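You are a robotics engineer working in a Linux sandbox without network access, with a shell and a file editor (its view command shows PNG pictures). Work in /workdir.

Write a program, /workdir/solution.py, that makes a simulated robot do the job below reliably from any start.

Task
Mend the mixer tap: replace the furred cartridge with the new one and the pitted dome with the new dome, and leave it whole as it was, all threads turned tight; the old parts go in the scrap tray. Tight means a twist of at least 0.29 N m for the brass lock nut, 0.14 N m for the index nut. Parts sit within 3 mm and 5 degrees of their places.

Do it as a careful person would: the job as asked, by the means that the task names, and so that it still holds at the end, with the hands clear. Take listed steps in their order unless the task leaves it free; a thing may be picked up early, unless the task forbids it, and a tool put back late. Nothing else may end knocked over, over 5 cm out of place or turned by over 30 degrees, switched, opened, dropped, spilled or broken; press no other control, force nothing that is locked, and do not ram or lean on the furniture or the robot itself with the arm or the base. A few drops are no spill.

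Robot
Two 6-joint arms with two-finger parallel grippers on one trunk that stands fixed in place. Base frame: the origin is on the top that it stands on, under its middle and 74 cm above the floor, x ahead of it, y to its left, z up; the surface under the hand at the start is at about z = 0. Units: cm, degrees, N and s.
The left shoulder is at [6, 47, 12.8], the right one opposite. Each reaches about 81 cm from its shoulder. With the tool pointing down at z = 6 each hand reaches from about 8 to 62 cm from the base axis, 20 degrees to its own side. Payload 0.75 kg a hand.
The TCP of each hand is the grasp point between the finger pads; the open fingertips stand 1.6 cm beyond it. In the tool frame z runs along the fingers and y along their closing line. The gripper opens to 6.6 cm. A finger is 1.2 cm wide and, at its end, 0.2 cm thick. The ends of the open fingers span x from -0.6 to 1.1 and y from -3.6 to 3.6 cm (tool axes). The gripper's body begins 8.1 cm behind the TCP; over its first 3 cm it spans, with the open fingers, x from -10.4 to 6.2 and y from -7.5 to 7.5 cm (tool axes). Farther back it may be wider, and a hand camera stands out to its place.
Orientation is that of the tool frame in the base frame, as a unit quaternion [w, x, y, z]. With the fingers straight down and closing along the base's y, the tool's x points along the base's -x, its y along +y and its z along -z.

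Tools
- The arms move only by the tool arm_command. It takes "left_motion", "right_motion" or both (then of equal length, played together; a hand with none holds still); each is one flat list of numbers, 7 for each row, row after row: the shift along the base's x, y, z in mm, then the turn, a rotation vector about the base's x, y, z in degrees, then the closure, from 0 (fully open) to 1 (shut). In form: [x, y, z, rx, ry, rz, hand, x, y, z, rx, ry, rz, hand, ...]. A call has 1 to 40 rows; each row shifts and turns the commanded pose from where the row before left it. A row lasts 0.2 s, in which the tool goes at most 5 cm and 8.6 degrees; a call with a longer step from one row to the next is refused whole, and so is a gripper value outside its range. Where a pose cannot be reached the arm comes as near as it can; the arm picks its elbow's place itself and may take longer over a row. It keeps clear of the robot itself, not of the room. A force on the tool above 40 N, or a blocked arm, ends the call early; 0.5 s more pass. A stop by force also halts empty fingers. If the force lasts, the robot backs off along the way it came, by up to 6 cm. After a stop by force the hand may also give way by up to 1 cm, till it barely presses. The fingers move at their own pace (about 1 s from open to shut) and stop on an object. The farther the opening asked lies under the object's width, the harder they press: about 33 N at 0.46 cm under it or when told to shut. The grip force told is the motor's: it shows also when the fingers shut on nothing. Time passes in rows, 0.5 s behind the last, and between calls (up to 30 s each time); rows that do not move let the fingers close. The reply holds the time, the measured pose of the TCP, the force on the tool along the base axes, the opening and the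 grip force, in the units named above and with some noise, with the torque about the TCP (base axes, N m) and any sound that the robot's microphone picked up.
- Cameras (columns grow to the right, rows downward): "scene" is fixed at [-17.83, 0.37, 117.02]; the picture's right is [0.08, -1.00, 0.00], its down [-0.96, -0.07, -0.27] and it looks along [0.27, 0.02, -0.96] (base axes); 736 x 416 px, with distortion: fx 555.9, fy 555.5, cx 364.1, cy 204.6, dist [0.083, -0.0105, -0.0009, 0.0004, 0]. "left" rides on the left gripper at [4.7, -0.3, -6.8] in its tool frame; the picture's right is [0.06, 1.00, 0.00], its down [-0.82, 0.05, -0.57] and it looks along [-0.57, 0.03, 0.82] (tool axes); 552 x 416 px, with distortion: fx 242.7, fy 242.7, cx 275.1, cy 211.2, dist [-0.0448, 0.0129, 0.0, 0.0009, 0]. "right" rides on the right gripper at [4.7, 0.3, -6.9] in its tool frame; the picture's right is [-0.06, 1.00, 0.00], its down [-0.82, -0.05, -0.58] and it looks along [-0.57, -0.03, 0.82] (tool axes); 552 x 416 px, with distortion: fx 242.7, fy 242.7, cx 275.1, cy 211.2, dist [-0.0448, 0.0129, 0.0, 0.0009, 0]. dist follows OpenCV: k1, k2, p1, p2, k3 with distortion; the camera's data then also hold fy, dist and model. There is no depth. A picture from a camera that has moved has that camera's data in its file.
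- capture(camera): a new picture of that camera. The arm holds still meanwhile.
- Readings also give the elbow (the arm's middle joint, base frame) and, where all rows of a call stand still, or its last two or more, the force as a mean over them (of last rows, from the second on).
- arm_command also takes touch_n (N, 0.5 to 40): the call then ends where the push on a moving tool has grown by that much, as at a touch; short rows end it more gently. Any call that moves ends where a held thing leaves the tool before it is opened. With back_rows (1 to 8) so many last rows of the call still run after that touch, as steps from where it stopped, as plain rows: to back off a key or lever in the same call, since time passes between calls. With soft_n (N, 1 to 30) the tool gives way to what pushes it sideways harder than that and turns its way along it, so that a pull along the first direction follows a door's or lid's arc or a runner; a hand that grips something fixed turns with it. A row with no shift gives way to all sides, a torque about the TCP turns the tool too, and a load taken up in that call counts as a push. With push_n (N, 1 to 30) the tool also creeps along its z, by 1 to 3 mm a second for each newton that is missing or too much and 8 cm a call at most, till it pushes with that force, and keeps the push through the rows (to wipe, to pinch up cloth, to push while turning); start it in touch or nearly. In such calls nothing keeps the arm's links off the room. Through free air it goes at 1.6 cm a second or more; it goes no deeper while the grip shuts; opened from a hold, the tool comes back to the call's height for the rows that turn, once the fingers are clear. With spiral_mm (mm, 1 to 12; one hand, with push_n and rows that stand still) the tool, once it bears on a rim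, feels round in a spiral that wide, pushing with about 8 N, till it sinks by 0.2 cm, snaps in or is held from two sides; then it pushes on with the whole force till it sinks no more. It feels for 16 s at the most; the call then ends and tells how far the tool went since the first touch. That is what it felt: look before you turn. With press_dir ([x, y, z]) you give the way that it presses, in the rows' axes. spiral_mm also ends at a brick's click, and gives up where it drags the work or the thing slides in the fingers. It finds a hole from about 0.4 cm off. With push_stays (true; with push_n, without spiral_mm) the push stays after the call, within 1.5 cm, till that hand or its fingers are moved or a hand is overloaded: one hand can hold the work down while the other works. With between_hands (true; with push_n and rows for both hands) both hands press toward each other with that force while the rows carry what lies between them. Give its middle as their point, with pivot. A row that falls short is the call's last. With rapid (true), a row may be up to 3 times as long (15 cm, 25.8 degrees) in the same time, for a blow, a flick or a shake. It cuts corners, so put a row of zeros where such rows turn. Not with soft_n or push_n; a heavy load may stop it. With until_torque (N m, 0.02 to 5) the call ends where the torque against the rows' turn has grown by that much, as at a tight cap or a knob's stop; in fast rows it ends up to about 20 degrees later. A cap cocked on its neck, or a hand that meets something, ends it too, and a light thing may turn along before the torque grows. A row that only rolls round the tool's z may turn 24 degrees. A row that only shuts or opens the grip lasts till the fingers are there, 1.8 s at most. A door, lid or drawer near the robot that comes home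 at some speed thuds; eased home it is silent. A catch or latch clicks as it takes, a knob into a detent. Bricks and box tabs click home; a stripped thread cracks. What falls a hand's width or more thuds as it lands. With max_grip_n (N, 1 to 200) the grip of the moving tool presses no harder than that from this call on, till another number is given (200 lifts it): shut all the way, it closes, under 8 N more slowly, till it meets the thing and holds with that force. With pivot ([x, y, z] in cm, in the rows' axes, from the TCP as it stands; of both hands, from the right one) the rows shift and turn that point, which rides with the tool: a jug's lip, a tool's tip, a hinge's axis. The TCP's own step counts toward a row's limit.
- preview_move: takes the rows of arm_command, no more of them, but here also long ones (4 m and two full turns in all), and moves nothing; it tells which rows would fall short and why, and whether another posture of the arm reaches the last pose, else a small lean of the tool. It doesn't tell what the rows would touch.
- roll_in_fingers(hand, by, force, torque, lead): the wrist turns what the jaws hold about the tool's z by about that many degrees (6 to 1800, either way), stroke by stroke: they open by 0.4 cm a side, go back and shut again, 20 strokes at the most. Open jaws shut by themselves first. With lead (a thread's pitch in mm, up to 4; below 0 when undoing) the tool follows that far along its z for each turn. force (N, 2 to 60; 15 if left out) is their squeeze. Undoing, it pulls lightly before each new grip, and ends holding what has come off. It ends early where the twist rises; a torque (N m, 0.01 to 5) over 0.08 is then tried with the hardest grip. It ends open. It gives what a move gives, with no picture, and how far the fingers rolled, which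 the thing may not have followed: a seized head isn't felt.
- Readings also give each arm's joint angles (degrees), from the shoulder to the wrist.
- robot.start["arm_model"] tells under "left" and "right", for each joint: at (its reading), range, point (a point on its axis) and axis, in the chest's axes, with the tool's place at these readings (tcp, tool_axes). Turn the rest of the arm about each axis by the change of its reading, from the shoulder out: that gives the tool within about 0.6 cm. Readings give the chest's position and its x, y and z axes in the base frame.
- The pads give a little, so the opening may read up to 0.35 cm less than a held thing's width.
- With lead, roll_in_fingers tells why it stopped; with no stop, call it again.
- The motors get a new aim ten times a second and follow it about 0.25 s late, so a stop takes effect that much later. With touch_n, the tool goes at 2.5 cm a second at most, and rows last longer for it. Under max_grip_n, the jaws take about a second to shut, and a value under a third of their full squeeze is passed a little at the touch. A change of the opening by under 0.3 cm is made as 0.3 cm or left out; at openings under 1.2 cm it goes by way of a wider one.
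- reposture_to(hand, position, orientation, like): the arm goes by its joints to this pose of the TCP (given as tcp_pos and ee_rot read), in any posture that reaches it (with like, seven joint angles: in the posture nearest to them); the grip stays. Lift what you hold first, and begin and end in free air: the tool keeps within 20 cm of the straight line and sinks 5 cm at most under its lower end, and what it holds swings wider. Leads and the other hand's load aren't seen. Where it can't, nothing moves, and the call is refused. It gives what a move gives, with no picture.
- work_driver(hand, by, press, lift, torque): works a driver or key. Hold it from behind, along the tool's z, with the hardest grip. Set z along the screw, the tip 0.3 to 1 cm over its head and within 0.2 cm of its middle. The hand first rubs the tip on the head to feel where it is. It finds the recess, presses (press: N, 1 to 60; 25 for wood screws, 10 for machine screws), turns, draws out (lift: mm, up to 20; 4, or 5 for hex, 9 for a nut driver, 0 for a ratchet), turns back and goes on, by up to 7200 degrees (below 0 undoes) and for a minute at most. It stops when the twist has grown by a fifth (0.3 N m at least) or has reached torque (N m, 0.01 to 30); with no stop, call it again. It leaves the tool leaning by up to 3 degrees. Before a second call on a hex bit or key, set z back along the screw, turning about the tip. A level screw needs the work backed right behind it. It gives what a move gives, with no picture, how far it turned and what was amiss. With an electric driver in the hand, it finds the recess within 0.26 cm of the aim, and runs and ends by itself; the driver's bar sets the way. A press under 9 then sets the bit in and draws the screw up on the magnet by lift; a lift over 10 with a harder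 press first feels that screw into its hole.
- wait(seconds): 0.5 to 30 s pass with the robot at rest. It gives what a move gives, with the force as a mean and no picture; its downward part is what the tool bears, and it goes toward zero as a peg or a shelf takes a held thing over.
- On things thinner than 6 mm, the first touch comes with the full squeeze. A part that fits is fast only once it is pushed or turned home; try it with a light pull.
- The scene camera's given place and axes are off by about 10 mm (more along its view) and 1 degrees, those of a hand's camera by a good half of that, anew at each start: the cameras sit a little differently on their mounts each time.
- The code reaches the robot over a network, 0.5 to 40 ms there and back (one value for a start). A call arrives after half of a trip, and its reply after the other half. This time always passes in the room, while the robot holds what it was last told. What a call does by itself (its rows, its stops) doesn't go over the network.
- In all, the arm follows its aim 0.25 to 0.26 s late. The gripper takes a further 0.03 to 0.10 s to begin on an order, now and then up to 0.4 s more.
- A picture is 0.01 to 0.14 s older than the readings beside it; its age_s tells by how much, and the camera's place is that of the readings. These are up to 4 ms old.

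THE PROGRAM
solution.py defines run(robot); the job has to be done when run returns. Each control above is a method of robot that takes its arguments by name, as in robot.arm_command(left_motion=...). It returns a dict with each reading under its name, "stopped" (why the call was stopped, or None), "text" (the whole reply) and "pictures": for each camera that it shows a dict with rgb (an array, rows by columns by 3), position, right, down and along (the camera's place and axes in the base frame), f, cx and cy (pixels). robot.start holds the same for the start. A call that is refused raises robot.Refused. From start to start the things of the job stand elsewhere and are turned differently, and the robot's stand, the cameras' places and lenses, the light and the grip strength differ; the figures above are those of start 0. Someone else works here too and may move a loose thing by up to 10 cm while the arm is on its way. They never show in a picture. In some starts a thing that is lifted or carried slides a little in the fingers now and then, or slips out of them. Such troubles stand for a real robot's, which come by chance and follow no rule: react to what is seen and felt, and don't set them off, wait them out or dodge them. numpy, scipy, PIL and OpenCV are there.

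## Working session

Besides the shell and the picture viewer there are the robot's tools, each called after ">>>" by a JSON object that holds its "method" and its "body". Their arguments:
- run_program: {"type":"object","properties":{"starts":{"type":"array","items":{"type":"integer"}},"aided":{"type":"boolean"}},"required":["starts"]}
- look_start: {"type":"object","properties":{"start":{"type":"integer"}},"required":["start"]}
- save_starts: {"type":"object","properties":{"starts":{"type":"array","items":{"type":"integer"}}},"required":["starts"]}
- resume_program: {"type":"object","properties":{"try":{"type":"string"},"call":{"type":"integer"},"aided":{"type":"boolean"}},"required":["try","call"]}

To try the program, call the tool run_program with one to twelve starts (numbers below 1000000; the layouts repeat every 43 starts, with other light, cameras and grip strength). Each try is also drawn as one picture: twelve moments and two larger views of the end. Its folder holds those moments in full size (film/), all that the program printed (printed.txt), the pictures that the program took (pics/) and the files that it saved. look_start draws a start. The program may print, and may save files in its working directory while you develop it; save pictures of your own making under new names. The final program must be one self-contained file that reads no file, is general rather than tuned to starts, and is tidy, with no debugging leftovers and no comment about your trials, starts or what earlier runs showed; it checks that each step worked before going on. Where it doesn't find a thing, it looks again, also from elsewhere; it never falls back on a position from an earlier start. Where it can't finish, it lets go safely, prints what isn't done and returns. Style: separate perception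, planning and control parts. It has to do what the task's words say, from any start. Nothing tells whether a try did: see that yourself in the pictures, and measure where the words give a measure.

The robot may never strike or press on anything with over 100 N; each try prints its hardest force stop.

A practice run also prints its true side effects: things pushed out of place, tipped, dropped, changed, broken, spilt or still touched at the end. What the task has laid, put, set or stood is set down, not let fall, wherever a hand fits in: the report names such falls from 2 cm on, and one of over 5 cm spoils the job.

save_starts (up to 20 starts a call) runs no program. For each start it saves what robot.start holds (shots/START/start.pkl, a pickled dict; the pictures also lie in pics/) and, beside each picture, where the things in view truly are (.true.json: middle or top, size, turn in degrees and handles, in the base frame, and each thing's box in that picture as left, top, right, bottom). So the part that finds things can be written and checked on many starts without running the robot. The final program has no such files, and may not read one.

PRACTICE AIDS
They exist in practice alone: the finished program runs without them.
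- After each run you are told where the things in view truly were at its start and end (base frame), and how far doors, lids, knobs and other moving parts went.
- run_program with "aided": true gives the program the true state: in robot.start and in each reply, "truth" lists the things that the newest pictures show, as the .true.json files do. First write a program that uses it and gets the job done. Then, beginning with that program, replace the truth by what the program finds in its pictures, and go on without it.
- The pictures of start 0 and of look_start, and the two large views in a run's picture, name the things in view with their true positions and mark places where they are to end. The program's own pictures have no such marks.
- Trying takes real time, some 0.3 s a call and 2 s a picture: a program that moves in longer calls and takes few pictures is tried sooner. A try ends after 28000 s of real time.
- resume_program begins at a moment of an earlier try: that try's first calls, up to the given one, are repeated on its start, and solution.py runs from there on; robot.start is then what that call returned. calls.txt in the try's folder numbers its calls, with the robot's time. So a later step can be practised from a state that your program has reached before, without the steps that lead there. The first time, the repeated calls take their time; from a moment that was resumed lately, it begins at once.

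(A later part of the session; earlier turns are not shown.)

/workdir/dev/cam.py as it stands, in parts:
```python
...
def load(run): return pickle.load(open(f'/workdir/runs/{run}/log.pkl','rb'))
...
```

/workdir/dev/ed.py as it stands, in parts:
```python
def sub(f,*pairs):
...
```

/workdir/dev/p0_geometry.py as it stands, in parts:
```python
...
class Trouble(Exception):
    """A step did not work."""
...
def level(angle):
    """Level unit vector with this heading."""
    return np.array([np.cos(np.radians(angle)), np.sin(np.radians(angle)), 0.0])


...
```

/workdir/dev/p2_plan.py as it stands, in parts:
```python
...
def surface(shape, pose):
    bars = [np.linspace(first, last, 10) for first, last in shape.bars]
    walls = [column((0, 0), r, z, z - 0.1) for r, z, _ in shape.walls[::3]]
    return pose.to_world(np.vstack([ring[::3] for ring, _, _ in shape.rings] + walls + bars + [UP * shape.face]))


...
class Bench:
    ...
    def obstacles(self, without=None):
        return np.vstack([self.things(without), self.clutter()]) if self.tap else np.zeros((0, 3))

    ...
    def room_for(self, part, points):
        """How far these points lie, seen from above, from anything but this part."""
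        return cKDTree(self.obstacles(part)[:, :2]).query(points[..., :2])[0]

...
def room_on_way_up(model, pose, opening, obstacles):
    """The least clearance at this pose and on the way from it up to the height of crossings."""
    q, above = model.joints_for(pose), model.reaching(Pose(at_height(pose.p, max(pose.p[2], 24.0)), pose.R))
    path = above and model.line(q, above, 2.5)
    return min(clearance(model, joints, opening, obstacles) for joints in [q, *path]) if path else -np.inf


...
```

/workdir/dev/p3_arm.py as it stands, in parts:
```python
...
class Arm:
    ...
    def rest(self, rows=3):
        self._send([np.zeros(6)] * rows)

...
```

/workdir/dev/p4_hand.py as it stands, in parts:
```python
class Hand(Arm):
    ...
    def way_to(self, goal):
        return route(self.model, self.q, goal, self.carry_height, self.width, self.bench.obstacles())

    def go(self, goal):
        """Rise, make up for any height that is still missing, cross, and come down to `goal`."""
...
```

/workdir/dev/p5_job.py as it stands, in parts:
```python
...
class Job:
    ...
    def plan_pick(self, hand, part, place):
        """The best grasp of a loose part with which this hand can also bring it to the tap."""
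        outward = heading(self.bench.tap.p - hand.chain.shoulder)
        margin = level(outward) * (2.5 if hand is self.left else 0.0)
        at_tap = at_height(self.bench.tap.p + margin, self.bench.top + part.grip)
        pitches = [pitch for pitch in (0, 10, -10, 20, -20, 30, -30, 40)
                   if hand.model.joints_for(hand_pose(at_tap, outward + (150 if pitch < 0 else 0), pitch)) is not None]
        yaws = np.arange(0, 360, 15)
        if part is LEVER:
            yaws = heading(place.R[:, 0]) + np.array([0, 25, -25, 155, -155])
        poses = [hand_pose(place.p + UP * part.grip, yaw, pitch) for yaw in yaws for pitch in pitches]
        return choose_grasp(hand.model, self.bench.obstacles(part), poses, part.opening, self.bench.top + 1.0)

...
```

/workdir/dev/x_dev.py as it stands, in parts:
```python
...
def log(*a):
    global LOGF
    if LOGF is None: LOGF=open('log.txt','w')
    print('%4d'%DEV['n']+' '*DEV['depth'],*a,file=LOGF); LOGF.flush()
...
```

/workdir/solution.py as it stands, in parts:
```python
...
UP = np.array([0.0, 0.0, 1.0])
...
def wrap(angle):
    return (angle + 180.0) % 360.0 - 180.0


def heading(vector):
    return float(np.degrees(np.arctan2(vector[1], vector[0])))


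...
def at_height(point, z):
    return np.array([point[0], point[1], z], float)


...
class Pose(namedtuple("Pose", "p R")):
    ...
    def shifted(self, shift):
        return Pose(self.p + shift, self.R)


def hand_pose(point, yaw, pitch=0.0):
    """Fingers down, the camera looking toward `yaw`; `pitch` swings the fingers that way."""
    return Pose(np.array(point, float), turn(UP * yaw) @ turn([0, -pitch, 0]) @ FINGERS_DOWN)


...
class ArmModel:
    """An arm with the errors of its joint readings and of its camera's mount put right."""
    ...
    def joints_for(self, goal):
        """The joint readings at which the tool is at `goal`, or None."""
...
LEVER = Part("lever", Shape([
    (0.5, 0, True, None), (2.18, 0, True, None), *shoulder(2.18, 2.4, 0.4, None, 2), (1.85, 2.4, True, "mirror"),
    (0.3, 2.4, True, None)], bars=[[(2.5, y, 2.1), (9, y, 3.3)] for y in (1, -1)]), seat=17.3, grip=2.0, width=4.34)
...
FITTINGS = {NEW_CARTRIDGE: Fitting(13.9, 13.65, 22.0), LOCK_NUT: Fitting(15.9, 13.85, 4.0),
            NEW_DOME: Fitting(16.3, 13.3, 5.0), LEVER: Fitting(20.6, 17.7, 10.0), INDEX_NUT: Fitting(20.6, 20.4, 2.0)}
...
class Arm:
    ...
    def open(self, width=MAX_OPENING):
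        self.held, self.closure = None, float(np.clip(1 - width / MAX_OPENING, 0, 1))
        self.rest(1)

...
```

```bash
cd /workdir/dev; cat p0_geometry.py; cat x_dev.py; cat x_mast.py; cat mk.sh dev.sh
```

```text
"""Mend the mixer tap: new cartridge, new dome, threads tight, old parts in the scrap tray.

Lengths are in cm and angles in degrees. The file has four parts: geometry, perception,
planning and control; the job itself is at the end.
"""
import itertools
from collections import namedtuple
from contextlib import suppress

import cv2
import numpy as np
from scipy.optimize import least_squares
from scipy.spatial import cKDTree
from scipy.spatial.transform import Rotation


class Trouble(Exception):
    """A step did not work."""


class Stopped(Trouble):
    """The robot ended a move early."""


class Barred(Stopped):
    """The robot ended a move that came too near its own mast."""


class Cramped(Trouble):
    """The hand has no room at a loose part."""


# ======================================================================================
# Geometry
# ======================================================================================

UP = np.array([0.0, 0.0, 1.0])
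FINGERS_DOWN = np.diag([-1.0, 1.0, -1.0])
MAX_OPENING = 6.6


def turn(rotvec):
    """Rotation matrix of a rotation vector in degrees."""
    return cv2.Rodrigues(np.radians(np.asarray(rotvec, float)))[0]


def rotvec_of(matrix):
    return Rotation.from_matrix(matrix).as_rotvec(degrees=True)


def unit(vector):
    return vector / np.linalg.norm(vector, axis=-1, keepdims=True)


def wrap(angle):
    return (angle + 180.0) % 360.0 - 180.0


def heading(vector):
    return float(np.degrees(np.arctan2(vector[1], vector[0])))


def level(angle):
    """Level unit vector with this heading."""
    return np.array([np.cos(np.radians(angle)), np.sin(np.radians(angle)), 0.0])


def at_height(point, z):
    return np.array([point[0], point[1], z], float)


def nearest_rotation(matrix):
    u, _, vt = np.linalg.svd(matrix)
    return u @ vt


class Pose(namedtuple("Pose", "p R")):
    """A frame: its origin and its axes (columns)."""

    def __matmul__(self, other):
        return Pose(self.p + self.R @ other.p, self.R @ other.R)

    def inverse(self):
        return Pose(-self.R.T @ self.p, self.R.T)

    def to_world(self, points):
        return np.asarray(points, float) @ self.R.T + self.p

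    def to_local(self, points):
        return (np.asarray(points, float) - self.p) @ self.R

    def shifted(self, shift):
        return Pose(self.p + shift, self.R)


def hand_pose(point, yaw, pitch=0.0):
    """Fingers down, the camera looking toward `yaw`; `pitch` swings the fingers that way."""
    return Pose(np.array(point, float), turn(UP * yaw) @ turn([0, -pitch, 0]) @ FINGERS_DOWN)


def leans(pose):
    """Whether a part at this pose is clearly off the upright."""
    return pose.R[2, 2] < np.cos(np.radians(5.0))


def on_side(pose):
    return abs(pose.R[2, 2]) < 0.5


def by_ends(hold):
    """Whether the fingers close along the axis of a part that has this pose in the hand."""
    return abs(hold.R[1, 2]) > 0.7


def yaw_of(pose):
    return heading(pose.R[:, 1]) - 90.0


class Chain:
    """Kinematics of one arm, from the robot's own description; both arms count their angles alike."""

    JOINTS = [0, 1, 3, 4, 5, 6]
    STRAIGHT_ELBOW, BENT_ELBOW, STRAIGHT_WRIST = 14.0, 26.0, 12.0

    def __init__(self, start, side):
        self.side = side
        model = start["arm_model"][side]
        chest = np.array(start["chest position"], float)
        mirror = np.sign(model["axis"][0][2])
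        self.signs = np.array([mirror, 1, 1, mirror, 1, mirror])
        self.zero = np.array(model["at"])[self.JOINTS] * self.signs
        self.limits = np.sort(np.array(model["range"])[self.JOINTS] * self.signs[:, None])
        self.points = np.array(model["point"])[self.JOINTS] + chest
        self.axes = unit(np.array(model["axis"])[self.JOINTS]) * self.signs[:, None]
        across = unit(np.cross(self.axes[5], model["tool_axes"][0]))
        tcp = self.points[5] + self.axes[5] * (self.axes[5] @ (model["tcp"] + chest - self.points[5]))
        self.tool = Pose(tcp, np.c_[np.cross(across, self.axes[5]), across, self.axes[5]])
        self.shifted = np.zeros(3)

    @property
    def shoulder(self):
        return self.points[1]

    def shift(self, by):
        """Have the arm stand elsewhere than the robot's own readings take it to."""
        self.points, self.tool, self.shifted = self.points + by, self.tool.shifted(by), self.shifted + by

    def links(self, q):
        """The tool's pose, and a point on and the direction of each joint's axis."""
        frame, points, axes = Pose(np.zeros(3), np.eye(3)), [], []
        for point, axis, angle in zip(self.points, self.axes, q - self.zero):
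            points.append(frame.to_world(point))
            axes.append(frame.R @ axis)
            rotation = turn(axis * angle)
            frame = frame @ Pose(point - rotation @ point, rotation)
        return frame @ self.tool, np.array(points), np.array(axes)

    def forward(self, q):
        return self.links(q)[0]

    def inverse(self, goal, seed):
        """Joint angles near `seed` that put the tool at `goal`, or None."""
        q, lever = np.array(seed, float), 20.0
        for _ in range(40):
            pose, points, axes = self.links(q)
            error = np.r_[goal.p - pose.p, np.radians(rotvec_of(goal.R @ pose.R.T)) * lever]
            if np.linalg.norm(error) < 1e-3:
                return q
            jacobian = np.r_[np.cross(axes, pose.p - points).T, axes.T * lever]
            step = np.degrees(np.linalg.solve(jacobian.T @ jacobian + 0.05 * np.eye(6), jacobian.T @ error))
            q += step * min(1.0, 20.0 / np.abs(step).max())
        return None

    def joints_in(self, reply):
        """The joint readings of a reply, refined by its finer reading of the tool's place."""
        q = np.array(reply[self.side + "_joint angles"])[self.JOINTS] * self.signs
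        pose, points, axes = self.links(q)
        jacobian = np.radians(np.cross(axes, pose.p - points).T)
        gap = reply[self.side + "_tcp_pos"] + self.shifted - pose.p
        return q + jacobian.T @ np.linalg.solve(jacobian @ jacobian.T + 0.02 * np.eye(3), gap)


class Lens:
    def __init__(self, picture):
        self.matrix = np.array([[picture["f"], 0, picture["cx"]],
                                [0, picture.get("fy", picture["f"]), picture["cy"]], [0, 0, 1.0]])
        self.dist = np.array(picture.get("dist", np.zeros(5)), float)
        self.f = float(picture["f"])

    def project(self, points):
        """Pixels of points given in the camera's frame."""
        depth = np.maximum(points[..., 2], 0.3)
        x, y = points[..., 0] / depth, points[..., 1] / depth
        k1, k2, p1, p2, k3 = self.dist
        r2 = np.minimum(x * x + y * y, 3.0)
        gain = 1 + r2 * (k1 + r2 * (k2 + r2 * k3))
        u = x * gain + 2 * p1 * x * y + p2 * (r2 + 2 * x * x)
        v = y * gain + p1 * (r2 + 2 * y * y) + 2 * p2 * x * y
        return np.stack([u * self.matrix[0, 0] + self.matrix[0, 2], v * self.matrix[1, 1] + self.matrix[1, 2]], -1)

    def rays(self, pixels):
        flat = cv2.undistortPoints(np.array(pixels, float).reshape(-1, 1, 2), self.matrix, self.dist).reshape(-1, 2)
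        return np.c_[flat, np.ones(len(flat))]


def given_pose(picture):
    axes = np.array([picture["right"], picture["down"], picture["along"]], float).T
    return Pose(np.array(picture["position"], float), nearest_rotation(axes))


class ArmModel:
    """An arm with the errors of its joint readings and of its camera's mount put right."""

    def __init__(self, start, side):
        self.chain = Chain(start, side)
        picture = start["pictures"][side]
        self.lens = Lens(picture)
        self.given_mount = self.chain.forward(self.chain.joints_in(start)).inverse() @ given_pose(picture)
        self.errors = np.zeros(12)

    @property
    def offsets(self):
        return self.errors[:6]

    def mount(self, errors=None):
        errors = self.errors if errors is None else errors
        return Pose(self.given_mount.p + errors[6:9], self.given_mount.R @ turn(errors[9:12]))

    def tool(self, q, errors=None):
        return self.chain.forward(q + (self.errors if errors is None else errors)[:6])

    def camera(self, q, errors=None):
        return self.tool(q, errors) @ self.mount(errors)

    def allows(self, q):
        low, high = self.chain.limits.T
        bent = q[2] >= Chain.STRAIGHT_ELBOW and q[4] >= Chain.STRAIGHT_WRIST
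        return bent and bool(np.all((q > low + 2) & (q < high - 1.5)))

    def joints_for(self, goal):
        """The joint readings at which the tool is at `goal`, or None."""
        swing = heading(goal.p - self.chain.shoulder)
        q = self.chain.inverse(goal, [swing, 15, 75, 0, 85, wrap(swing - yaw_of(goal))])
        if q is None:
            return None
        q = wrap(q - self.offsets)
        return q if self.allows(q) else None

    def at_ease(self, pose):
        """Whether the arm reaches this pose with its elbow bent enough for fine moves."""
        q = self.joints_for(pose)
        return q is not None and q[2] >= Chain.BENT_ELBOW

    def reaching(self, pose, bend=Chain.BENT_ELBOW):
        """`pose` with the fingers swung outward as far as it takes to reach it, or None.

        If that can be done, the elbow is to be bent by at least `bend` there."""
        axis = level(heading(pose.p - self.chain.shoulder) - 90)
        reached = None
        for lean in range(0, 51, 5):
            option = Pose(pose.p, turn(axis * lean) @ pose.R)
            q = self.joints_for(option)
            if q is not None and q[2] >= bend:
                return option
            if q is not None:
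                reached = reached or option
        return reached

    def line(self, q, goal, step):
        """Joint readings along the straight way from `q` to `goal`, or None."""
        end = self.joints_for(goal)
        if end is None:
            return None
        first, last = (self.tool(np.r_[joints[:5], 0.0]) for joints in (q, end))
        swing = rotvec_of(last.R @ first.R.T)
        turning = np.linalg.norm(swing) + abs(end[5] - q[5])
        count = int(max(np.linalg.norm(last.p - first.p) / step, turning / 7.5)) + 1
        path, seed = [], np.r_[q[:5], 0.0] + self.offsets
        seed[2] = max(seed[2], Chain.BENT_ELBOW)  # from a straight elbow the search may bend it the wrong way
        for share in np.arange(1, count + 1) / count:
            seed = self.chain.inverse(Pose(first.p + (last.p - first.p) * share, turn(swing * share) @ first.R), seed)
            if seed is None:
                return None
            path.append(np.r_[(seed - self.offsets)[:5], q[5] + (end[5] - q[5]) * share])
        low, high = self.chain.limits.T
        smooth = np.abs(np.diff([q, *path, end], axis=0)).max() < 30
        return path if smooth and np.all((low < path) & (path < high)) else None


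# ---- development harness: logging only ----
import pickle,time,traceback,os,resource
np.set_printoptions(precision=2, suppress=True, linewidth=220)
LOGF=None; META=[]; DEV=dict(n=0,truth=None,job=None,depth=0,pic=0,t=0)
def log(*a):
    global LOGF
    if LOGF is None: LOGF=open('log.txt','w')
    print('%4d'%DEV['n']+' '*DEV['depth'],*a,file=LOGF); LOGF.flush()
class Spy:
    def __init__(s,robot): s.robot=robot; s.start=robot.start; s.Refused=robot.Refused
    def __getattr__(s,name):
        def f(**kw):
            DEV['n']+=1; r=getattr(s.robot,name)(**kw)
            if name=='capture': DEV['truth']=r.get('truth'); DEV['pic']+=1; return r
            extra=[l for l in r['text'].split('\n') if l and not l.startswith(('t:','left_','right_','chest','right joints allow','left joints allow','stops so far','taken'))]
            if extra: log('TEXT',name,extra)
            DEV['t']=r['t']
            return r
        return f
def fmt(x):
    if isinstance(x,Part): return x.name
    if isinstance(x,Shape): return next((p.name for p in ALLP if p.shape is x),'shape')
    if isinstance(x,Pose): return '%s/%.0f'%(x.p,heading(x.R[:,0])) if x.R[2,2]>0.5 else '%s/side%.0f'%(x.p,heading(x.R[:,2])) if x.R[2,2]>-0.3 else '%s/y%.0f/t%.0f'%(x.p,yaw_of(x),np.degrees(np.arccos(min(1,-x.R[2,2]))))
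    if isinstance(x,Sighting): return '%s s%.2f'%(fmt(x.pose),x.score)
    if isinstance(x,Grasp): return '%s room %.1f'%(fmt(x.pose),x.room)
    if isinstance(x,float): return '%.2f'%x
    if isinstance(x,np.ndarray): return str(x) if x.size<=6 and x.ndim==1 else '.'
    if isinstance(x,(list,tuple)): return '['+', '.join(fmt(v) for v in x[:3])+']'
    if isinstance(x,(View,Hand,Job,ArmModel)) or callable(x): return getattr(x,'side','') or '.'
    return str(x)
ALLP=[INDEX_NUT,LEVER,LOCK_NUT,OLD_DOME,NEW_DOME,OLD_CARTRIDGE,NEW_CARTRIDGE]
def truth_of(part):
    for t in DEV['truth'] or []:
        if part.name in t['name'] and 'centre' in t:
            c=np.array([*t['centre'][:2],t['foot_top_z'][0]],float)
            if part is LEVER: c-=level(t['yaw']+270)*3.45
            return c,t['yaw']+270,t['tilt']
def traced(cls,name,enter=False,after=None):
    f=getattr(cls,name)
    def g(*a,**k):
        if enter: log('>',name,*map(fmt,a[1:])); DEV['depth']+=1
        try: r=f(*a,**k)
        except Trouble as e:
            if not getattr(e,'told',0): e.told=1; log('!! TROUBLE in',name,e,'p',DEV['job'].hand.pose.p,'w',DEV['job'].hand.width)
            raise
        finally: DEV['depth']-=enter
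        if not enter: log(name,*map(fmt,a[1:]),'->',fmt(r),*(after(a,r) if after else ()))
        return r
    setattr(cls,name,g)
for n in('tip_up','survey','remove','discard','stand_up','seek_fallen','seek_standing','install','pick','detach','park','scrap','mount','locate','locate_tray','free_hand','sits','check_scrap'): traced(Job,n,True)
for n in('plan_pick','plan_put'): traced(Job,n)
for n in('grip','grip_on_tap','set_down','unscrew','screw_on','lower_onto_tap','push_home','calibrate','turn_over'): traced(Hand,n,True)
def vs(h,part,pose):
    t=truth_of(part)
    if not t or pose is None: return ()
    T=DEV.get('tap'); return ('TRUE',t[0],'tilt',t[2],'err',pose.p-t[0]-(h.tap-T if T is not None else 0))
traced(Hand,'measure',after=lambda a,r:vs(a[0],a[1],r))
traced(Hand,'inspect',after=lambda a,r:(a[0].part.name,'hold',a[0].hold.p,'pitch %.1f'%upright_pitch(a[0].hold),'s%.2f'%DEV['held'].score,*vs(a[0],a[0].part,a[0].pose@a[0].hold)))
traced(Hand,'slide',after=lambda a,r:('p',a[0].pose.p,'F',a[0].force))
traced(Hand,'close'); traced(Hand,'see_on_tap',after=lambda a,r:('s%.2f'%DEV['ontap'].score,*vs(a[0],a[1],r))); traced(Hand,'_tighten',after=lambda a,r:('z %.2f'%a[0].pose.p[2],np.array(DEV.pop('tw',[])[-22:])))
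traced(Calibration,'fit_fingers'); traced(Calibration,'swing')
traced(Calibration,'fit_tap',after=lambda a,r:([len(m[1]) for m in a[0].marks],'q',a[0].quality(),a[0].model.errors,a[0].tap))
_roll=Hand.roll
def roll(s,a,**k):
    r=_roll(s,a,**k)
    if 0<a<50: DEV.setdefault('tw',[]).append(s.twist)
    return r
Hand.roll=roll
_settle=Hand.settle
def settle(s,g,point=(0,0,0),**k):
    n=DEV['n']; _settle(s,g,point,**k)
    if DEV['n']-n>8: log('settle slow',DEV['n']-n,s.error(g,point),'elbow %.0f'%s.q[2])
Hand.settle=settle
_find,_held,_ontap=find,find_held,find_on_tap
def find_on_tap(view,shape,seat,rise):
    r=DEV['ontap']=_ontap(view,shape,seat,rise); META.append(dict(kind='ontap',pic=view.pic,shape=fmt(shape),near=tuple(seat),reach=rise,cam=tuple(view.camera),res=[(tuple(r.pose),r.score)])); return r
_read=Arm._read
def read(s,r):
    _read(s,r)
    if hasattr(s,'aim'):
        st=[f.name for f in traceback.extract_stack() if f.name not in('g','read','_call','_send','_follow','f','<lambda>')][-4:]
        DEV.setdefault('cf',open('steps.txt','w')) if 'cf' not in DEV else 0
        print(DEV['n'],s.side[0],'/'.join(st),s.pose.p,'j6 %.0f'%s.q[5],'F',s.force,'tw %.2f w %.2f'%(s.twist,s.width),'lag',s.aim-s.q,file=DEV['cf'],flush=True)
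Arm._read=read
def find(view,shape,near,reach,*a,**k):
    r=_find(view,shape,near,reach,*a,**k); META.append(dict(kind='find',pic=view.pic,shape=fmt(shape),near=tuple(near),reach=reach,cam=tuple(view.camera),res=[(tuple(x.pose),x.score) for x in r]))
    if DEV['job'].bench.tap and 'locate' in ''.join(x.name for x in traceback.extract_stack()) or reach in(3.,2.): log('   find',view.pic,fmt(shape),fmt(r))
    return r
def find_held(view,shape,exp):
    r=DEV['held']=_held(view,shape,exp); META.append(dict(kind='held',pic=view.pic,shape=fmt(shape),near=tuple(exp),cam=tuple(view.camera),res=[(tuple(r.pose),r.score)])); return r
_vinit=View.__init__
def vinit(s,rgb,lens,camera,covered=(),joints=None):
    _vinit(s,rgb,lens,camera,covered,joints); s.pic=DEV['pic']; h=DEV['job'].hand
    META.append(dict(kind='view',pic=s.pic,lens=lens.__dict__,cam=tuple(camera),covered=covered,q=joints,side=h.side,w=h.width,tool=tuple(h.pose),errors=h.model.errors.copy(),truth=DEV['truth'],tap=h.tap))
View.__init__=vinit
_survey=Job.survey
def survey(s):
    T={t['name']:t for t in s.robot.start.get('truth',[])}
    _survey(s); b=s.bench
    if 'index nut' in T: DEV['tap']=at_height(T['index nut']['centre'],0)
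    log('TAP',fmt(b.tap),'true',DEV.get('tap'),'lever %.1f'%b.lever_heading,'tray',fmt(b.tray),T.get('scrap tray',{}).get('centre'),[(p.name,v.p,T.get(p.name,{}).get('centre')) for p,v in b.loose.items()])
    im=np.zeros((*b.bare.shape,3),np.uint8); im[b.seen]=90; im[b.bare]=(90,160,210); im[b.white&~b.bare]=255; im=cv2.resize(im,None,fx=5,fy=5,interpolation=0)
    for P,col in((b.clutter(),None),(b.things(),(0,160,0))):
        for x,y,z in P[np.argsort(P[:,2])]: cv2.circle(im,(int((y+72.5)*5),int((x+14.5)*5)),1,col or ((0,0,255) if z>5 else (255,0,0)),-1)
    cv2.imwrite('map.png',im[::-1,::-1])
Job.survey=survey
_jinit=Job.__init__
def jinit(s,robot): _jinit(s,robot); DEV['job']=s
Job.__init__=jinit
_steps=Job.steps
Job.steps=lambda s:_steps(s)[:globals().get('NSTEPS',99)]
_run=run
for _n in ('survey','persist'):
    def _w(f):
        def g(*a,**k):
            try: return f(*a,**k)
            except Trouble: raise
            except Exception: log('CRASH',traceback.format_exc()); raise
        return g
    setattr(Job,_n,_w(getattr(Job,_n)))
def run(robot):
    t0=time.time(); c0=time.process_time()
    try: _run(Spy(robot))
    except Exception: log(traceback.format_exc()); raise
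    finally:
        log('END t',DEV['t'],'real %.0f cpu %.0f mem %.0f'%(time.time()-t0,time.process_time()-c0,resource.getrusage(resource.RUSAGE_SELF).ru_maxrss/1024))
        h=DEV['job'].right; pickle.dump(dict(meta=META,errors=h.model.errors,tap=h.tap,start={k:v for k,v in robot.start.items()}),open('meta.pkl','wb'))
_lean=find_leaning
def find_leaning(views,shape,seat,rise):
    r=_lean(views,shape,seat,rise); a=r.pose.R[:,2]; part=next(p for p in ALLP if p.shape is shape)
    log('find_leaning',[v.pic for v in views],fmt(r),'tilt %.0f dir %.0f'%(np.degrees(np.arccos(a[2])),heading(a)),'mid',r.pose.to_world(UP*shape.height/2),[(t['centre'],t['tilt']) for t in DEV['truth'] or [] if part.name in t['name']]); return r
_carry=Hand.carry
def carry(s,part):
    done=DEV.setdefault('dropped',set())
    if part.name in globals().get('DROP',()) and part not in done and part in s.bench.mounted:
        done.add(part); rng=np.random.default_rng(int(os.getcwd().split('start')[-1])*100+ALLP.index(part))
        lo,hi={INDEX_NUT:(1.2,3.2),LEVER:(2,4),OLD_DOME:(3,4.8),LOCK_NUT:(3,4.8),OLD_CARTRIDGE:(3.6,5.2)}[part]
        z=part.seat+rng.uniform(lo,hi); off=level(rng.uniform(0,360))*rng.uniform(0.05,0.15 if part is INDEX_NUT else 0.25)
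        s.part=part; s.bench.take_off(part)
        goal=s.pose.shifted(at_height(s.tap+off,z)-s.foot); goal=s.model.reaching(goal)
        s.glide(goal,0.6); s.settle(goal); log('DROP',part.name,'foot',s.foot-s.tap)
        s.open(min(6.6,part.width+1.0)); s.rest(4); raise Trouble('test drop')
    return _carry(s,part)
Hand.carry=carry
_lower=Hand.lower_onto_tap
def lower(s,turned):
    part=s.part; done=DEV.setdefault('dropped2',set())
    if part.name in globals().get('DROP2',()) and part not in done:
        done.add(part); rng=np.random.default_rng(int(os.getcwd().split('start')[-1])*100+50+ALLP.index(part))
        z=FITTINGS[part].entry+rng.uniform(0.2,1.3); off=level(rng.uniform(0,360))*rng.uniform(0.05,0.15 if part is INDEX_NUT else 0.25)
        above=s.placing(Pose(at_height(s.tap,max(FITTINGS[part].entry,s.bench.top)+1.3),turned)); s.go(s.model.reaching(above) or above); s.inspect()
        goal=s.placing(Pose(at_height(s.tap+off,z),turned)); goal=s.model.reaching(goal)
        s.settle(goal,s.hold.p); log('DROP',part.name,'foot',s.foot-s.tap)
        s.open(min(6.6,part.width+1.0)); s.rest(4); raise Trouble('test drop')
    return _lower(s,turned)
Hand.lower_onto_tap=lower

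def tmid(part): return [(t['centre'],t['tilt']) for t in DEV['truth'] or [] if part.name in t['name']]
_bf=best_fit
def best_fit(views,shape,poses,shifts,spread):
    r=_bf(views,shape,poses,shifts,spread); DEV.setdefault('bf',[]).append(r)
    for v in views: META.append(dict(kind='fit',pic=v.pic,shape=fmt(shape),cam=tuple(v.camera),res=[(tuple(r.pose),r.score)]))
    return r
_ff=find_fallen
def find_fallen(views,shape,spot):
    DEV['bf']=[]; t=time.process_time(); out=_ff(views,shape,spot); r=next((s for s in DEV['bf'] if s.pose is out),max(DEV['bf'],key=lambda s:s.score)); part=next(p for p in ALLP if p.shape is shape)
    del META[-len(DEV['bf'])*len(views):]
    for v in views: META.append(dict(kind='fallen',pic=v.pic,shape=fmt(shape),cam=tuple(v.camera),spot=spot,pics=[w.pic for w in views],res=[(tuple(r.pose),r.score)]))
    log('find_fallen',[v.pic for v in views],spot,fmt(r),'all',['%.2f'%s.score for s in DEV['bf']],'mid',r.pose.to_world(UP*shape.height/2),tmid(part),'%.0fs'%(time.process_time()-t),'OK' if out else 'NO'); return out
_fc=find_covered
_patches=patches
def patches(m):
    r=_patches(m); DEV['areas']=[round(float(p.sum())*0.09,1) for p in r if p.sum()*0.09>0.5]; return r
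def find_covered(views,vacant,shape):
    height=shape.radius; r=_fc(views,vacant,shape); log('areas',DEV['areas'],'largest %.0f'%(5*shape.size*shape.radius)); META.append(dict(kind='covered',pic=-1,pics=[v.pic for v in views],vacant=vacant,height=height,res=[])); log('find_covered',[v.pic for v in views],[tuple(np.round(p[:2],1).tolist()) for p in r]); return r
_fg=fallen_grasp
def fallen_grasp(model,obstacles,part,place,pitches):
    r=_fg(model,obstacles,part,place,pitches)
    if 'plan_put' not in ''.join(x.name for x in traceback.extract_stack()) and part.name in globals().get('ENDS',()) and on_side(place) and _eg(model,obstacles,part,place) and part not in DEV.get('ends',()): r=None
    if 'plan_put' not in ''.join(x.name for x in traceback.extract_stack()): log('fallen_grasp',len(pitches),fmt(r))
    return r
_eg=end_grasp
def end_grasp(*a):
    r=_eg(*a); log('end_grasp',fmt(r)); DEV.setdefault('ends',[]).append(a[2]); return r
_sib=spot_is_bare
def spot_is_bare(v,sh,p):
    r=_sib(v,sh,p); log('spot_is_bare',v.pic,r); return r
def knock(job):
    h=job.hand; part=h.part; done=DEV.setdefault('knocked',set())
    names=globals().get('KNOCK',()); start=int(os.getcwd().split('start')[-1])
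    if not names or part.name!=names[start%len(names)] or part in done: return
    done.add(part); rng=np.random.default_rng(start*100+80+ALLP.index(part))
    off=level(rng.uniform(*globals().get('KDIR',(20,110))))*rng.uniform(2.0,5.0)
    goal=h.model.reaching(h.pose.shifted(at_height(h.tap+off,h.foot[2]+0.5)-h.foot))
    h.glide(goal,1.0); log('KNOCK',part.name,h.foot-h.tap); h.open(min(6.6,part.width+1.4)); h.rest(8); raise Trouble('test drop')
def spill(job):
    knock(job)
    """FALL={name:(tilt,height)}: let the part topple onto a bare spot, once."""
    h=job.hand; part=h.part; done=DEV.setdefault('fell',set())
    if part.name not in globals().get('FALL',{}) or part in done: return
    done.add(part); tilt,z=FALL[part.name]; rng=np.random.default_rng(int(os.getcwd().split('start')[-1])*100+70+ALLP.index(part))
    spot=job.bench.parking_spots(part,h.chain.shoulder,[])[0].p
    for k in range(400):
        goal=hand_pose(spot+UP*(z+part.grip+k//100),rng.uniform(0,360),upright_pitch(h.hold)+(tilt-k//100*6 if tilt>0 else 0))
        if tilt<0 and k==0: z+=0
        if tilt<0: goal=Pose(goal.p,turn((goal@h.hold).R[:,0]*tilt*rng.choice([-1,1]))@goal.R)
        q=h.model.joints_for(goal)
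        if q is not None and abs(q[5])<160 and clearance(h.model,q,6.6,job.bench.obstacles())>1.5 and route(h.model,h.q,goal,h.carry_height,h.width,job.bench.obstacles()): break
    else: log('no spill pose'); return
    h.go(goal); log('SPILL',part.name,h.foot); h.open(min(6.6,part.width+1.4)); h.rest(8); raise Trouble('test drop')
for n in('park','scrap','mount'):
    def wrapn(f):
        def g(s,*a): spill(s); return f(s,*a)
        return g
    setattr(Job,n,wrapn(getattr(Job,n)))
_use=Job.use
def use(s,h):
    if h is not s.hand: log('USE',h.side)
    _use(s,h)
Job.use=use

def knock(job):
    h=job.hand; part=h.part; b=job.bench; start=int(os.getcwd().split('start')[-1])
    want,ang={442:(LEVER,-75),434:(LEVER,-40),445:(INDEX_NUT,-70),441:(INDEX_NUT,-25),428:(LOCK_NUT,-80),439:(LOCK_NUT,-35),422:(OLD_DOME,-60),438:(OLD_CARTRIDGE,-60)}[start]
    if part is not want or DEV.get('gap'): return
    DEV['gap']=1
    spot=MAST_PLACE+level(ang)*(5.35+part.shape.radius)
    for z,t in itertools.product(np.arange(0.5,14,0.5),(0,180,25,-25,155,-155)):
        goal=hand_pose(at_height(spot,z+part.grip),ang+t); q=h.model.joints_for(goal)
        if part is LEVER and (goal@h.hold).R[:,0]@level(ang)<0: continue
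        if q is not None and abs(q[5])<170 and room_on_way_up(h.model,goal,part.width+1.0,b.obstacles())>0.6 and clearance(h.model,q-h.model.offsets,part.width+1,MAST)>0.5: break
    h.go(goal.shifted(UP*10)); h.settle(goal.shifted(UP*10),within=0.1); h.slide(goal,4.0,0.7); log('MASTDROP',part.name,h.foot); h.open(min(6.6,part.width+1.0)); h.rest(8); raise Trouble('test drop')
#!/bin/bash
cd /workdir/dev; cat "$@" > ../solution.py; python3 -m py_compile ../solution.py
#!/bin/bash
cd /workdir/dev; cat p0_geometry.py p1_see.py p2_plan.py p3_arm.py p4_hand.py p5_job.py x_dev.py > ../solution.py; [ -n "$1" ] && echo "$1" >> ../solution.py; python3 -m py_compile ../solution.py; python3 -m pyflakes ../solution.py 2>/dev/null | head
```

>>> {"method": "save_starts", "body": {"starts": [447]}}

```text
shots/447: start.pkl, pics/000_scene.true.json, pics/000_right.true.json, pics/000_left.true.json
```

```bash
cd /workdir; cat shots/447/pics/000_scene.true.json | python3 -c "
import json,sys
d=json.load(sys.stdin)
for t in (d if isinstance(d,list) else d.get('things',d)): print({k:t[k] for k in t if k in('name','centre','yaw','tilt')})
"; cat > /tmp/chk.py <<'E'
import sys,pickle,json; sys.path.insert(0,'/workdir')
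from solution import *
st=pickle.load(open('/workdir/shots/447/start.pkl','rb'))
d=json.load(open('/workdir/shots/447/pics/000_scene.true.json'))
T={t['name']:t for t in (d if isinstance(d,list) else d['things'])}
tap=at_height(T['index nut']['centre'],0); lev=[t for n,t in T.items() if 'lever' in n][0]; H=wrap(lev['yaw']+270); print(tap,H, LEVER.seat, LEVER.grip)
for side in('left','right'):
    m=ArmModel(st,side); print(side,m.chain.limits.tolist(),'outward',heading(tap-m.chain.shoulder))
    for a in (0,25,-25,155,-155,180):
        row=[]
        for pitch in (0,10,-10,20,-20,30,-30,40):
            p=hand_pose(at_height(tap,LEVER.seat+LEVER.grip),H+a,pitch); q=m.joints_for(p); q2=m.joints_for(p.shifted(UP*(FITTINGS[LEVER].entry+0.2-LEVER.seat)))
            row.append('   -   ' if q is None else '%5.0f%s'%(q[5],' ' if q2 is not None else '*')+' ')
        print('%5d'%a,*row)
E
python3 /tmp/chk.py
```

```text
{'name': 'new cartridge', 'centre': [9.0, -14.7, 5.0], 'yaw': 160.0, 'tilt': 0}
{'name': 'new dome', 'centre': [39.2, 4.0, 2.2], 'yaw': -30.0, 'tilt': 0}
{'name': 'tap lever', 'centre': [22.3, 3.0, 19.0], 'yaw': -150.0, 'tilt': 0}
{'name': 'index nut', 'centre': [24.0, 0.0, 20.5], 'yaw': -150.0, 'tilt': 0}
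{'name': 'pitted dome', 'centre': [24.0, 0.0, 15.1], 'yaw': -150.0, 'tilt': 0}
{'name': 'mixer scrap', 'yaw': -107.0}
{'name': 'scrap tray', 'centre': [22.6, -31.4, 1.3], 'yaw': -107.0, 'tilt': 0}
{'name': 'tap leaflet', 'centre': [54.7, 31.4, 13.3], 'yaw': -92.0, 'tilt': 0}
{'name': 'large float', 'centre': [5.0, -24.0, 1.3], 'yaw': -79.0, 'tilt': 0}
[24.  0.  0.] 120.0 17.3 2.0
left [[-175.0, 175.0], [-104.0, 70.0], [2.0, 178.0], [-175.0, 175.0], [-105.0, 126.0], [-175.0, 175.0]] outward -69.06548883820872
    0   171     171*    170      -      169      -      166      -   
   25   146     146*    143      -      139      -      131      -   
  -25  -164    -164*   -163      -     -160      -     -155      -   
  155    16      17      16*     20      -       25      -       33  
 -155   -34     -37     -34*    -41      -      -49      -      -60  
  180    -9     -10      -9*    -11      -      -14      -      -20  
right [[-175.0, 175.0], [-104.0, 70.0], [2.0, 178.0], [-175.0, 175.0], [-105.0, 126.0], [-175.0, 175.0]] outward 69.06548883820872
    0   -51     -54     -50     -59     -53*    -67      -      -77  
   25   -76     -79     -74     -83     -73     -88     -73     -93  
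  -25   -26     -28     -26*    -32      -      -39      -      -50  
  155   154     154*    152      -      148      -      141      -   
 -155   104     106     101     107      97     107      92     106  
  180   129     130     126     127*    121      -      113      -   
```

```bash
cd /workdir; cp -r dev dev_bak79; cd dev; cat > /tmp/e.py <<'E'
import sys; sys.path.insert(0,'/workdir/dev')
from ed import sub
sub('p5_job.py',('''        outward = heading(self.bench.tap.p - hand.chain.shoulder)
        margin = level(outward) * (2.5 if hand is self.left else 0.0)
        at_tap = at_height(self.bench.tap.p + margin, self.bench.top + part.grip)
        pitches = [pitch for pitch in (0, 10, -10, 20, -20, 30, -30, 40)
                   if hand.model.joints_for(hand_pose(at_tap, outward + (150 if pitch < 0 else 0), pitch)) is not None]
        yaws = np.arange(0, 360, 15)
        if part is LEVER:
            yaws = heading(place.R[:, 0]) + np.array([0, 25, -25, 155, -155])
        poses = [hand_pose(place.p + UP * part.grip, yaw, pitch) for yaw in yaws for pitch in pitches]
''','''        def reaches_tap(yaw, pitch):
            q = hand.model.joints_for(hand_pose(at_tap, yaw, pitch))
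            return q is not None and abs(q[5]) < 160

        outward = heading(self.bench.tap.p - hand.chain.shoulder)
        margin = level(outward) * (2.5 if hand is self.left else 0.0)
        at_tap = at_height(self.bench.tap.p + margin, self.bench.top + part.grip)
        pitches = (0, 10, -10, 20, -20, 30, -30, 40)
        if part is LEVER:
            attitudes = [(heading(place.R[:, 0]) + askew, pitch) for askew in (0, 25, -25, 155, -155)
                         for pitch in pitches if reaches_tap(self.bench.lever_heading + askew, pitch)]
        else:
            pitches = [pitch for pitch in pitches if reaches_tap(outward + (150 if pitch < 0 else 0), pitch)]
            attitudes = itertools.product(range(0, 360, 15), pitches)
        poses = [hand_pose(place.p + UP * part.grip, yaw, pitch) for yaw, pitch in attitudes]
'''))
E
python3 /tmp/e.py; ./mk.sh p0_geometry.py p1_see.py p2_plan.py p3_arm.py p4_hand.py p5_job.py; diff ../solution.py ../solution_v4.py; ls ../shots | wc -l
cat > /tmp/chk2.py <<'E'
import sys,pickle,json,os; sys.path.insert(0,'/workdir')
from solution import *
for n in range(43):
    if not os.path.exists(f'/workdir/shots/{n}/start.pkl'): continue
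    st=pickle.load(open(f'/workdir/shots/{n}/start.pkl','rb'))
    d=json.load(open(f'/workdir/shots/{n}/pics/000_scene.true.json'))
    T={t['name']:t for t in (d if isinstance(d,list) else d['things'])}
    if 'index nut' not in T: print(n,'?'); continue
    tap=at_height(T['index nut']['centre'],0); H=wrap(T['index nut']['yaw']+270)
    out=[]
    for side in('left','right'):
        m=ArmModel(st,side); o=heading(tap-m.chain.shoulder); at=at_height(tap+level(o)*(2.5 if side=='left' else 0),20.6+2)
        ok=lambda y,p:(lambda q:q is not None and abs(q[5])<160)(m.joints_for(hand_pose(at,y,p)))
        old=[p for p in (0,10,-10,20,-20,30,-30,40) if m.joints_for(hand_pose(at,o+(150 if p<0 else 0),p)) is not None]
        new=[p for p in (0,10,-10,20,-20,30,-30,40) if ok(o+(150 if p<0 else 0),p)]
        assert old==new,(n,side,old,new)
        out.append(side[0]+' old%s '%old[:2]+' '.join('%d:%s'%(a,[p for p in (0,10,-10,20,-20,30,-30,40) if ok(H+a,p)][:2]) for a in (0,25,-25,155,-155)))
    print(n,tap[:2],H,' | '.join(out))
E
python3 /tmp/chk2.py
```

```text
2160,2163d2159
<         def reaches_tap(yaw, pitch):
<             q = hand.model.joints_for(hand_pose(at_tap, yaw, pitch))
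<             return q is not None and abs(q[5]) < 160
< 
2167c2163,2165
<         pitches = (0, 10, -10, 20, -20, 30, -30, 40)
---
>         pitches = [pitch for pitch in (0, 10, -10, 20, -20, 30, -30, 40)
>                    if hand.model.joints_for(hand_pose(at_tap, outward + (150 if pitch < 0 else 0), pitch)) is not None]
>         yaws = np.arange(0, 360, 15)
2169,2174c2167,2168
<             attitudes = [(heading(place.R[:, 0]) + askew, pitch) for askew in (0, 25, -25, 155, -155)
<                          for pitch in pitches if reaches_tap(self.bench.lever_heading + askew, pitch)]
<         else:
<             pitches = [pitch for pitch in pitches if reaches_tap(outward + (150 if pitch < 0 else 0), pitch)]
<             attitudes = itertools.product(range(0, 360, 15), pitches)
<         poses = [hand_pose(place.p + UP * part.grip, yaw, pitch) for yaw, pitch in attitudes]
---
>             yaws = heading(place.R[:, 0]) + np.array([0, 25, -25, 155, -155])
>         poses = [hand_pose(place.p + UP * part.grip, yaw, pitch) for yaw in yaws for pitch in pitches]
61
0 [19. -5.] 120.0 l old[10, 20] 0:[-30] 25:[-20, -30] -25:[] 155:[10, 20] -155:[20, 30] | r old[0, 10] 0:[0, 10] 25:[0, 10] -25:[0, 10] 155:[0, 10] -155:[0, 10]
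1 [24.  0.] 120.0 l old[10, -10] 0:[] 25:[-10, -20] -25:[-30] 155:[10, 20] -155:[10, 20] | r old[0, 10] 0:[0, 10] 25:[0, 10] -25:[0, 10] 155:[0, -10] -155:[0, 10]
2 [24.  0.] 120.0 l old[10, -10] 0:[] 25:[-10, -20] -25:[-30] 155:[10, 20] -155:[10, 20] | r old[0, 10] 0:[0, 10] 25:[0, 10] -25:[0, 10] 155:[0, -10] -155:[0, 10]
3 [19. -5.] 120.0 l old[10, 20] 0:[-30] 25:[-20, -30] -25:[] 155:[10, 20] -155:[20, 30] | r old[0, 10] 0:[0, 10] 25:[0, 10] -25:[0, 10] 155:[0, 10] -155:[0, 10]
4 [29. -5.] 120.0 l old[20, 30] 0:[] 25:[-30] -25:[-30] 155:[20, 30] -155:[30, 40] | r old[0, 10] 0:[0, 10] 25:[0, 10] -25:[0, 10] 155:[0, 10] -155:[0, 10]
5 [24.  0.] 120.0 l old[10, -10] 0:[] 25:[-10, -20] -25:[-30] 155:[10, 20] -155:[10, 20] | r old[0, 10] 0:[0, 10] 25:[0, 10] -25:[0, 10] 155:[0, -10] -155:[0, 10]
6 [19. -5.] 120.0 l old[10, 20] 0:[-30] 25:[-20, -30] -25:[] 155:[10, 20] -155:[20, 30] | r old[0, 10] 0:[0, 10] 25:[0, 10] -25:[0, 10] 155:[0, 10] -155:[0, 10]
7 [24.  0.] 120.0 l old[10, -10] 0:[] 25:[-10, -20] -25:[-30] 155:[10, 20] -155:[10, 20] | r old[0, 10] 0:[0, 10] 25:[0, 10] -25:[0, 10] 155:[0, -10] -155:[0, 10]
8 [24. -5.] 120.0 l old[20, -20] 0:[] 25:[-20, -30] -25:[] 155:[20, 30] -155:[20, 30] | r old[0, 10] 0:[0, 10] 25:[0, 10] -25:[0, 10] 155:[0, 10] -155:[0, 10]
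9 [34. -5.] 120.0 l old[30, -30] 0:[] 25:[-30] -25:[-30] 155:[30, 40] -155:[30, 40] | r old[0, 10] 0:[0, 10] 25:[0, 10] -25:[0, 10] 155:[0, -10] -155:[0, 10]
10 [24.  0.] 120.0 l old[10, -10] 0:[] 25:[-10, -20] -25:[-30] 155:[10, 20] -155:[10, 20] | r old[0, 10] 0:[0, 10] 25:[0, 10] -25:[0, 10] 155:[0, -10] -155:[0, 10]
11 [24.  0.] 120.0 l old[10, -10] 0:[] 25:[-10, -20] -25:[-30] 155:[10, 20] -155:[10, 20] | r old[0, 10] 0:[0, 10] 25:[0, 10] -25:[0, 10] 155:[0, -10] -155:[0, 10]
12 [29. -5.] 120.0 l old[20, 30] 0:[] 25:[-30] -25:[-30] 155:[20, 30] -155:[30, 40] | r old[0, 10] 0:[0, 10] 25:[0, 10] -25:[0, 10] 155:[0, 10] -155:[0, 10]
13 [34. -5.] 120.0 l old[30, -30] 0:[] 25:[-30] -25:[-30] 155:[30, 40] -155:[30, 40] | r old[0, 10] 0:[0, 10] 25:[0, 10] -25:[0, 10] 155:[0, -10] -155:[0, 10]
14 [24.  0.] 120.0 l old[10, -10] 0:[] 25:[-10, -20] -25:[-30] 155:[10, 20] -155:[10, 20] | r old[0, 10] 0:[0, 10] 25:[0, 10] -25:[0, 10] 155:[0, -10] -155:[0, 10]
15 [29. -5.] 120.0 l old[20, 30] 0:[] 25:[-30] -25:[-30] 155:[20, 30] -155:[30, 40] | r old[0, 10] 0:[0, 10] 25:[0, 10] -25:[0, 10] 155:[0, 10] -155:[0, 10]
16 [19. -5.] 120.0 l old[10, 20] 0:[-30] 25:[-20, -30] -25:[] 155:[10, 20] -155:[20, 30] | r old[0, 10] 0:[0, 10] 25:[0, 10] -25:[0, 10] 155:[0, 10] -155:[0, 10]
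17 [24.  0.] 120.0 l old[10, -10] 0:[] 25:[-10, -20] -25:[-30] 155:[10, 20] -155:[10, 20] | r old[0, 10] 0:[0, 10] 25:[0, 10] -25:[0, 10] 155:[0, -10] -155:[0, 10]
18 [24. -5.] 120.0 l old[20, -20] 0:[] 25:[-20, -30] -25:[] 155:[20, 30] -155:[20, 30] | r old[0, 10] 0:[0, 10] 25:[0, 10] -25:[0, 10] 155:[0, 10] -155:[0, 10]
19 [24.  0.] 120.0 l old[10, -10] 0:[] 25:[-10, -20] -25:[-30] 155:[10, 20] -155:[10, 20] | r old[0, 10] 0:[0, 10] 25:[0, 10] -25:[0, 10] 155:[0, -10] -155:[0, 10]
20 [29. -5.] 120.0 l old[20, 30] 0:[] 25:[-30] -25:[-30] 155:[20, 30] -155:[30, 40] | r old[0, 10] 0:[0, 10] 25:[0, 10] -25:[0, 10] 155:[0, 10] -155:[0, 10]
21 [24. -5.] 120.0 l old[20, -20] 0:[] 25:[-20, -30] -25:[] 155:[20, 30] -155:[20, 30] | r old[0, 10] 0:[0, 10] 25:[0, 10] -25:[0, 10] 155:[0, 10] -155:[0, 10]
22 [24.  0.] 120.0 l old[10, -10] 0:[] 25:[-10, -20] -25:[-30] 155:[10, 20] -155:[10, 20] | r old[0, 10] 0:[0, 10] 25:[0, 10] -25:[0, 10] 155:[0, -10] -155:[0, 10]
23 [19.  0.] 120.0 l old[0, 10] 0:[-30] 25:[0, -10] -25:[] 155:[0, 10] -155:[0, 10] | r old[0, 10] 0:[0, 10] 25:[0, 10] -25:[0, 10] 155:[0, 10] -155:[0, 10]
24 [19. -5.] 120.0 l old[10, 20] 0:[-30] 25:[-20, -30] -25:[] 155:[10, 20] -155:[20, 30] | r old[0, 10] 0:[0, 10] 25:[0, 10] -25:[0, 10] 155:[0, 10] -155:[0, 10]
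25 [29. -5.] 120.0 l old[20, 30] 0:[] 25:[-30] -25:[-30] 155:[20, 30] -155:[30, 40] | r old[0, 10] 0:[0, 10] 25:[0, 10] -25:[0, 10] 155:[0, 10] -155:[0, 10]
26 [24. -5.] 120.0 l old[20, -20] 0:[] 25:[-20, -30] -25:[] 155:[20, 30] -155:[20, 30] | r old[0, 10] 0:[0, 10] 25:[0, 10] -25:[0, 10] 155:[0, 10] -155:[0, 10]
27 [19. -5.] 120.0 l old[10, 20] 0:[-30] 25:[-20, -30] -25:[] 155:[10, 20] -155:[20, 30] | r old[0, 10] 0:[0, 10] 25:[0, 10] -25:[0, 10] 155:[0, 10] -155:[0, 10]
28 [24.  0.] 120.0 l old[10, -10] 0:[] 25:[-10, -20] -25:[-30] 155:[10, 20] -155:[10, 20] | r old[0, 10] 0:[0, 10] 25:[0, 10] -25:[0, 10] 155:[0, -10] -155:[0, 10]
29 [19.  0.] 120.0 l old[0, 10] 0:[-30] 25:[0, -10] -25:[] 155:[0, 10] -155:[0, 10] | r old[0, 10] 0:[0, 10] 25:[0, 10] -25:[0, 10] 155:[0, 10] -155:[0, 10]
30 [24. -5.] 120.0 l old[20, -20] 0:[] 25:[-20, -30] -25:[] 155:[20, 30] -155:[20, 30] | r old[0, 10] 0:[0, 10] 25:[0, 10] -25:[0, 10] 155:[0, 10] -155:[0, 10]
31 [29. -5.] 120.0 l old[20, 30] 0:[] 25:[-30] -25:[-30] 155:[20, 30] -155:[30, 40] | r old[0, 10] 0:[0, 10] 25:[0, 10] -25:[0, 10] 155:[0, 10] -155:[0, 10]
32 [29. -5.] 120.0 l old[20, 30] 0:[] 25:[-30] -25:[-30] 155:[20, 30] -155:[30, 40] | r old[0, 10] 0:[0, 10] 25:[0, 10] -25:[0, 10] 155:[0, 10] -155:[0, 10]
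33 [24.  0.] 120.0 l old[10, -10] 0:[] 25:[-10, -20] -25:[-30] 155:[10, 20] -155:[10, 20] | r old[0, 10] 0:[0, 10] 25:[0, 10] -25:[0, 10] 155:[0, -10] -155:[0, 10]
34 [24.  0.] 120.0 l old[10, -10] 0:[] 25:[-10, -20] -25:[-30] 155:[10, 20] -155:[10, 20] | r old[0, 10] 0:[0, 10] 25:[0, 10] -25:[0, 10] 155:[0, -10] -155:[0, 10]
35 [24.  0.] 120.0 l old[10, -10] 0:[] 25:[-10, -20] -25:[-30] 155:[10, 20] -155:[10, 20] | r old[0, 10] 0:[0, 10] 25:[0, 10] -25:[0, 10] 155:[0, -10] -155:[0, 10]
36 [19.  0.] 120.0 l old[0, 10] 0:[-30] 25:[0, -10] -25:[] 155:[0, 10] -155:[0, 10] | r old[0, 10] 0:[0, 10] 25:[0, 10] -25:[0, 10] 155:[0, 10] -155:[0, 10]
37 [29. -5.] 120.0 l old[20, 30] 0:[] 25:[-30] -25:[-30] 155:[20, 30] -155:[30, 40] | r old[0, 10] 0:[0, 10] 25:[0, 10] -25:[0, 10] 155:[0, 10] -155:[0, 10]
38 [24.  0.] 120.0 l old[10, -10] 0:[] 25:[-10, -20] -25:[-30] 155:[10, 20] -155:[10, 20] | r old[0, 10] 0:[0, 10] 25:[0, 10] -25:[0, 10] 155:[0, -10] -155:[0, 10]
39 [14.  0.] 120.0 l old[0, 10] 0:[0, -10] 25:[0, 10] -25:[] 155:[0, 10] -155:[0, 10] | r old[0, 10] 0:[0, 10] 25:[0, 10] -25:[0, 10] 155:[-30] -155:[0, 10]
40 [24.  0.] 120.0 l old[10, -10] 0:[] 25:[-10, -20] -25:[-30] 155:[10, 20] -155:[10, 20] | r old[0, 10] 0:[0, 10] 25:[0, 10] -25:[0, 10] 155:[0, -10] -155:[0, 10]
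41 [24.  0.] 120.0 l old[10, -10] 0:[] 25:[-10, -20] -25:[-30] 155:[10, 20] -155:[10, 20] | r old[0, 10] 0:[0, 10] 25:[0, 10] -25:[0, 10] 155:[0, -10] -155:[0, 10]
42 [19.  0.] 120.0 l old[0, 10] 0:[-30] 25:[0, -10] -25:[] 155:[0, 10] -155:[0, 10] | r old[0, 10] 0:[0, 10] 25:[0, 10] -25:[0, 10] 155:[0, 10] -155:[0, 10]
```

```bash
cd /workdir/dev; cat > x_left.py <<'E'

def knock(job):
    h=job.hand; part=h.part; b=job.bench
    if part is not LEVER or DEV.get('gap'): return
    DEV['gap']=1
    spots=b.cells[b.bare]; spots=spots[(b.room_for(part,spots)>4.5)&(spots[:,0]>8)]
    obs=b.obstacles(); tree=cKDTree(obs[:,:2]); found=None
    for spot in sorted(spots[np.linalg.norm((spots-h.chain.shoulder)[:,:2],axis=1)<59],key=lambda s:np.linalg.norm(s-job.left.chain.shoulder))[:150]:
        for t in (0,40,-40,80,-80,130,-130):
            goal=hand_pose(at_height(spot,1.0+part.grip),heading(spot-h.chain.shoulder)+t); q=h.model.joints_for(goal)
            if q is None or tree.query(surface(part.shape,goal@h.hold)[:,:2])[0].min()<1.5: continue
            if room_on_way_up(h.model,goal,part.width+1.0,obs)>0.8 and h.way_to(goal): found=goal; break
        if found: break
    if not found: log('no left spot'); return
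    h.go(found); log('LEFTDROP',part.name,h.foot); h.open(min(6.6,part.width+1.0)); h.rest(8); raise Trouble('test drop')
_hf=Job.hand_for
def hand_for(s,part,place):
    if part is LEVER and s.plan_pick(s.left,part,place): return s.left
    return _hf(s,part,place)
Job.hand_for=hand_for
E
./mk.sh p0_geometry.py p1_see.py p2_plan.py p3_arm.py p4_hand.py p5_job.py x_dev.py x_left.py
```

```text
(no output)
```

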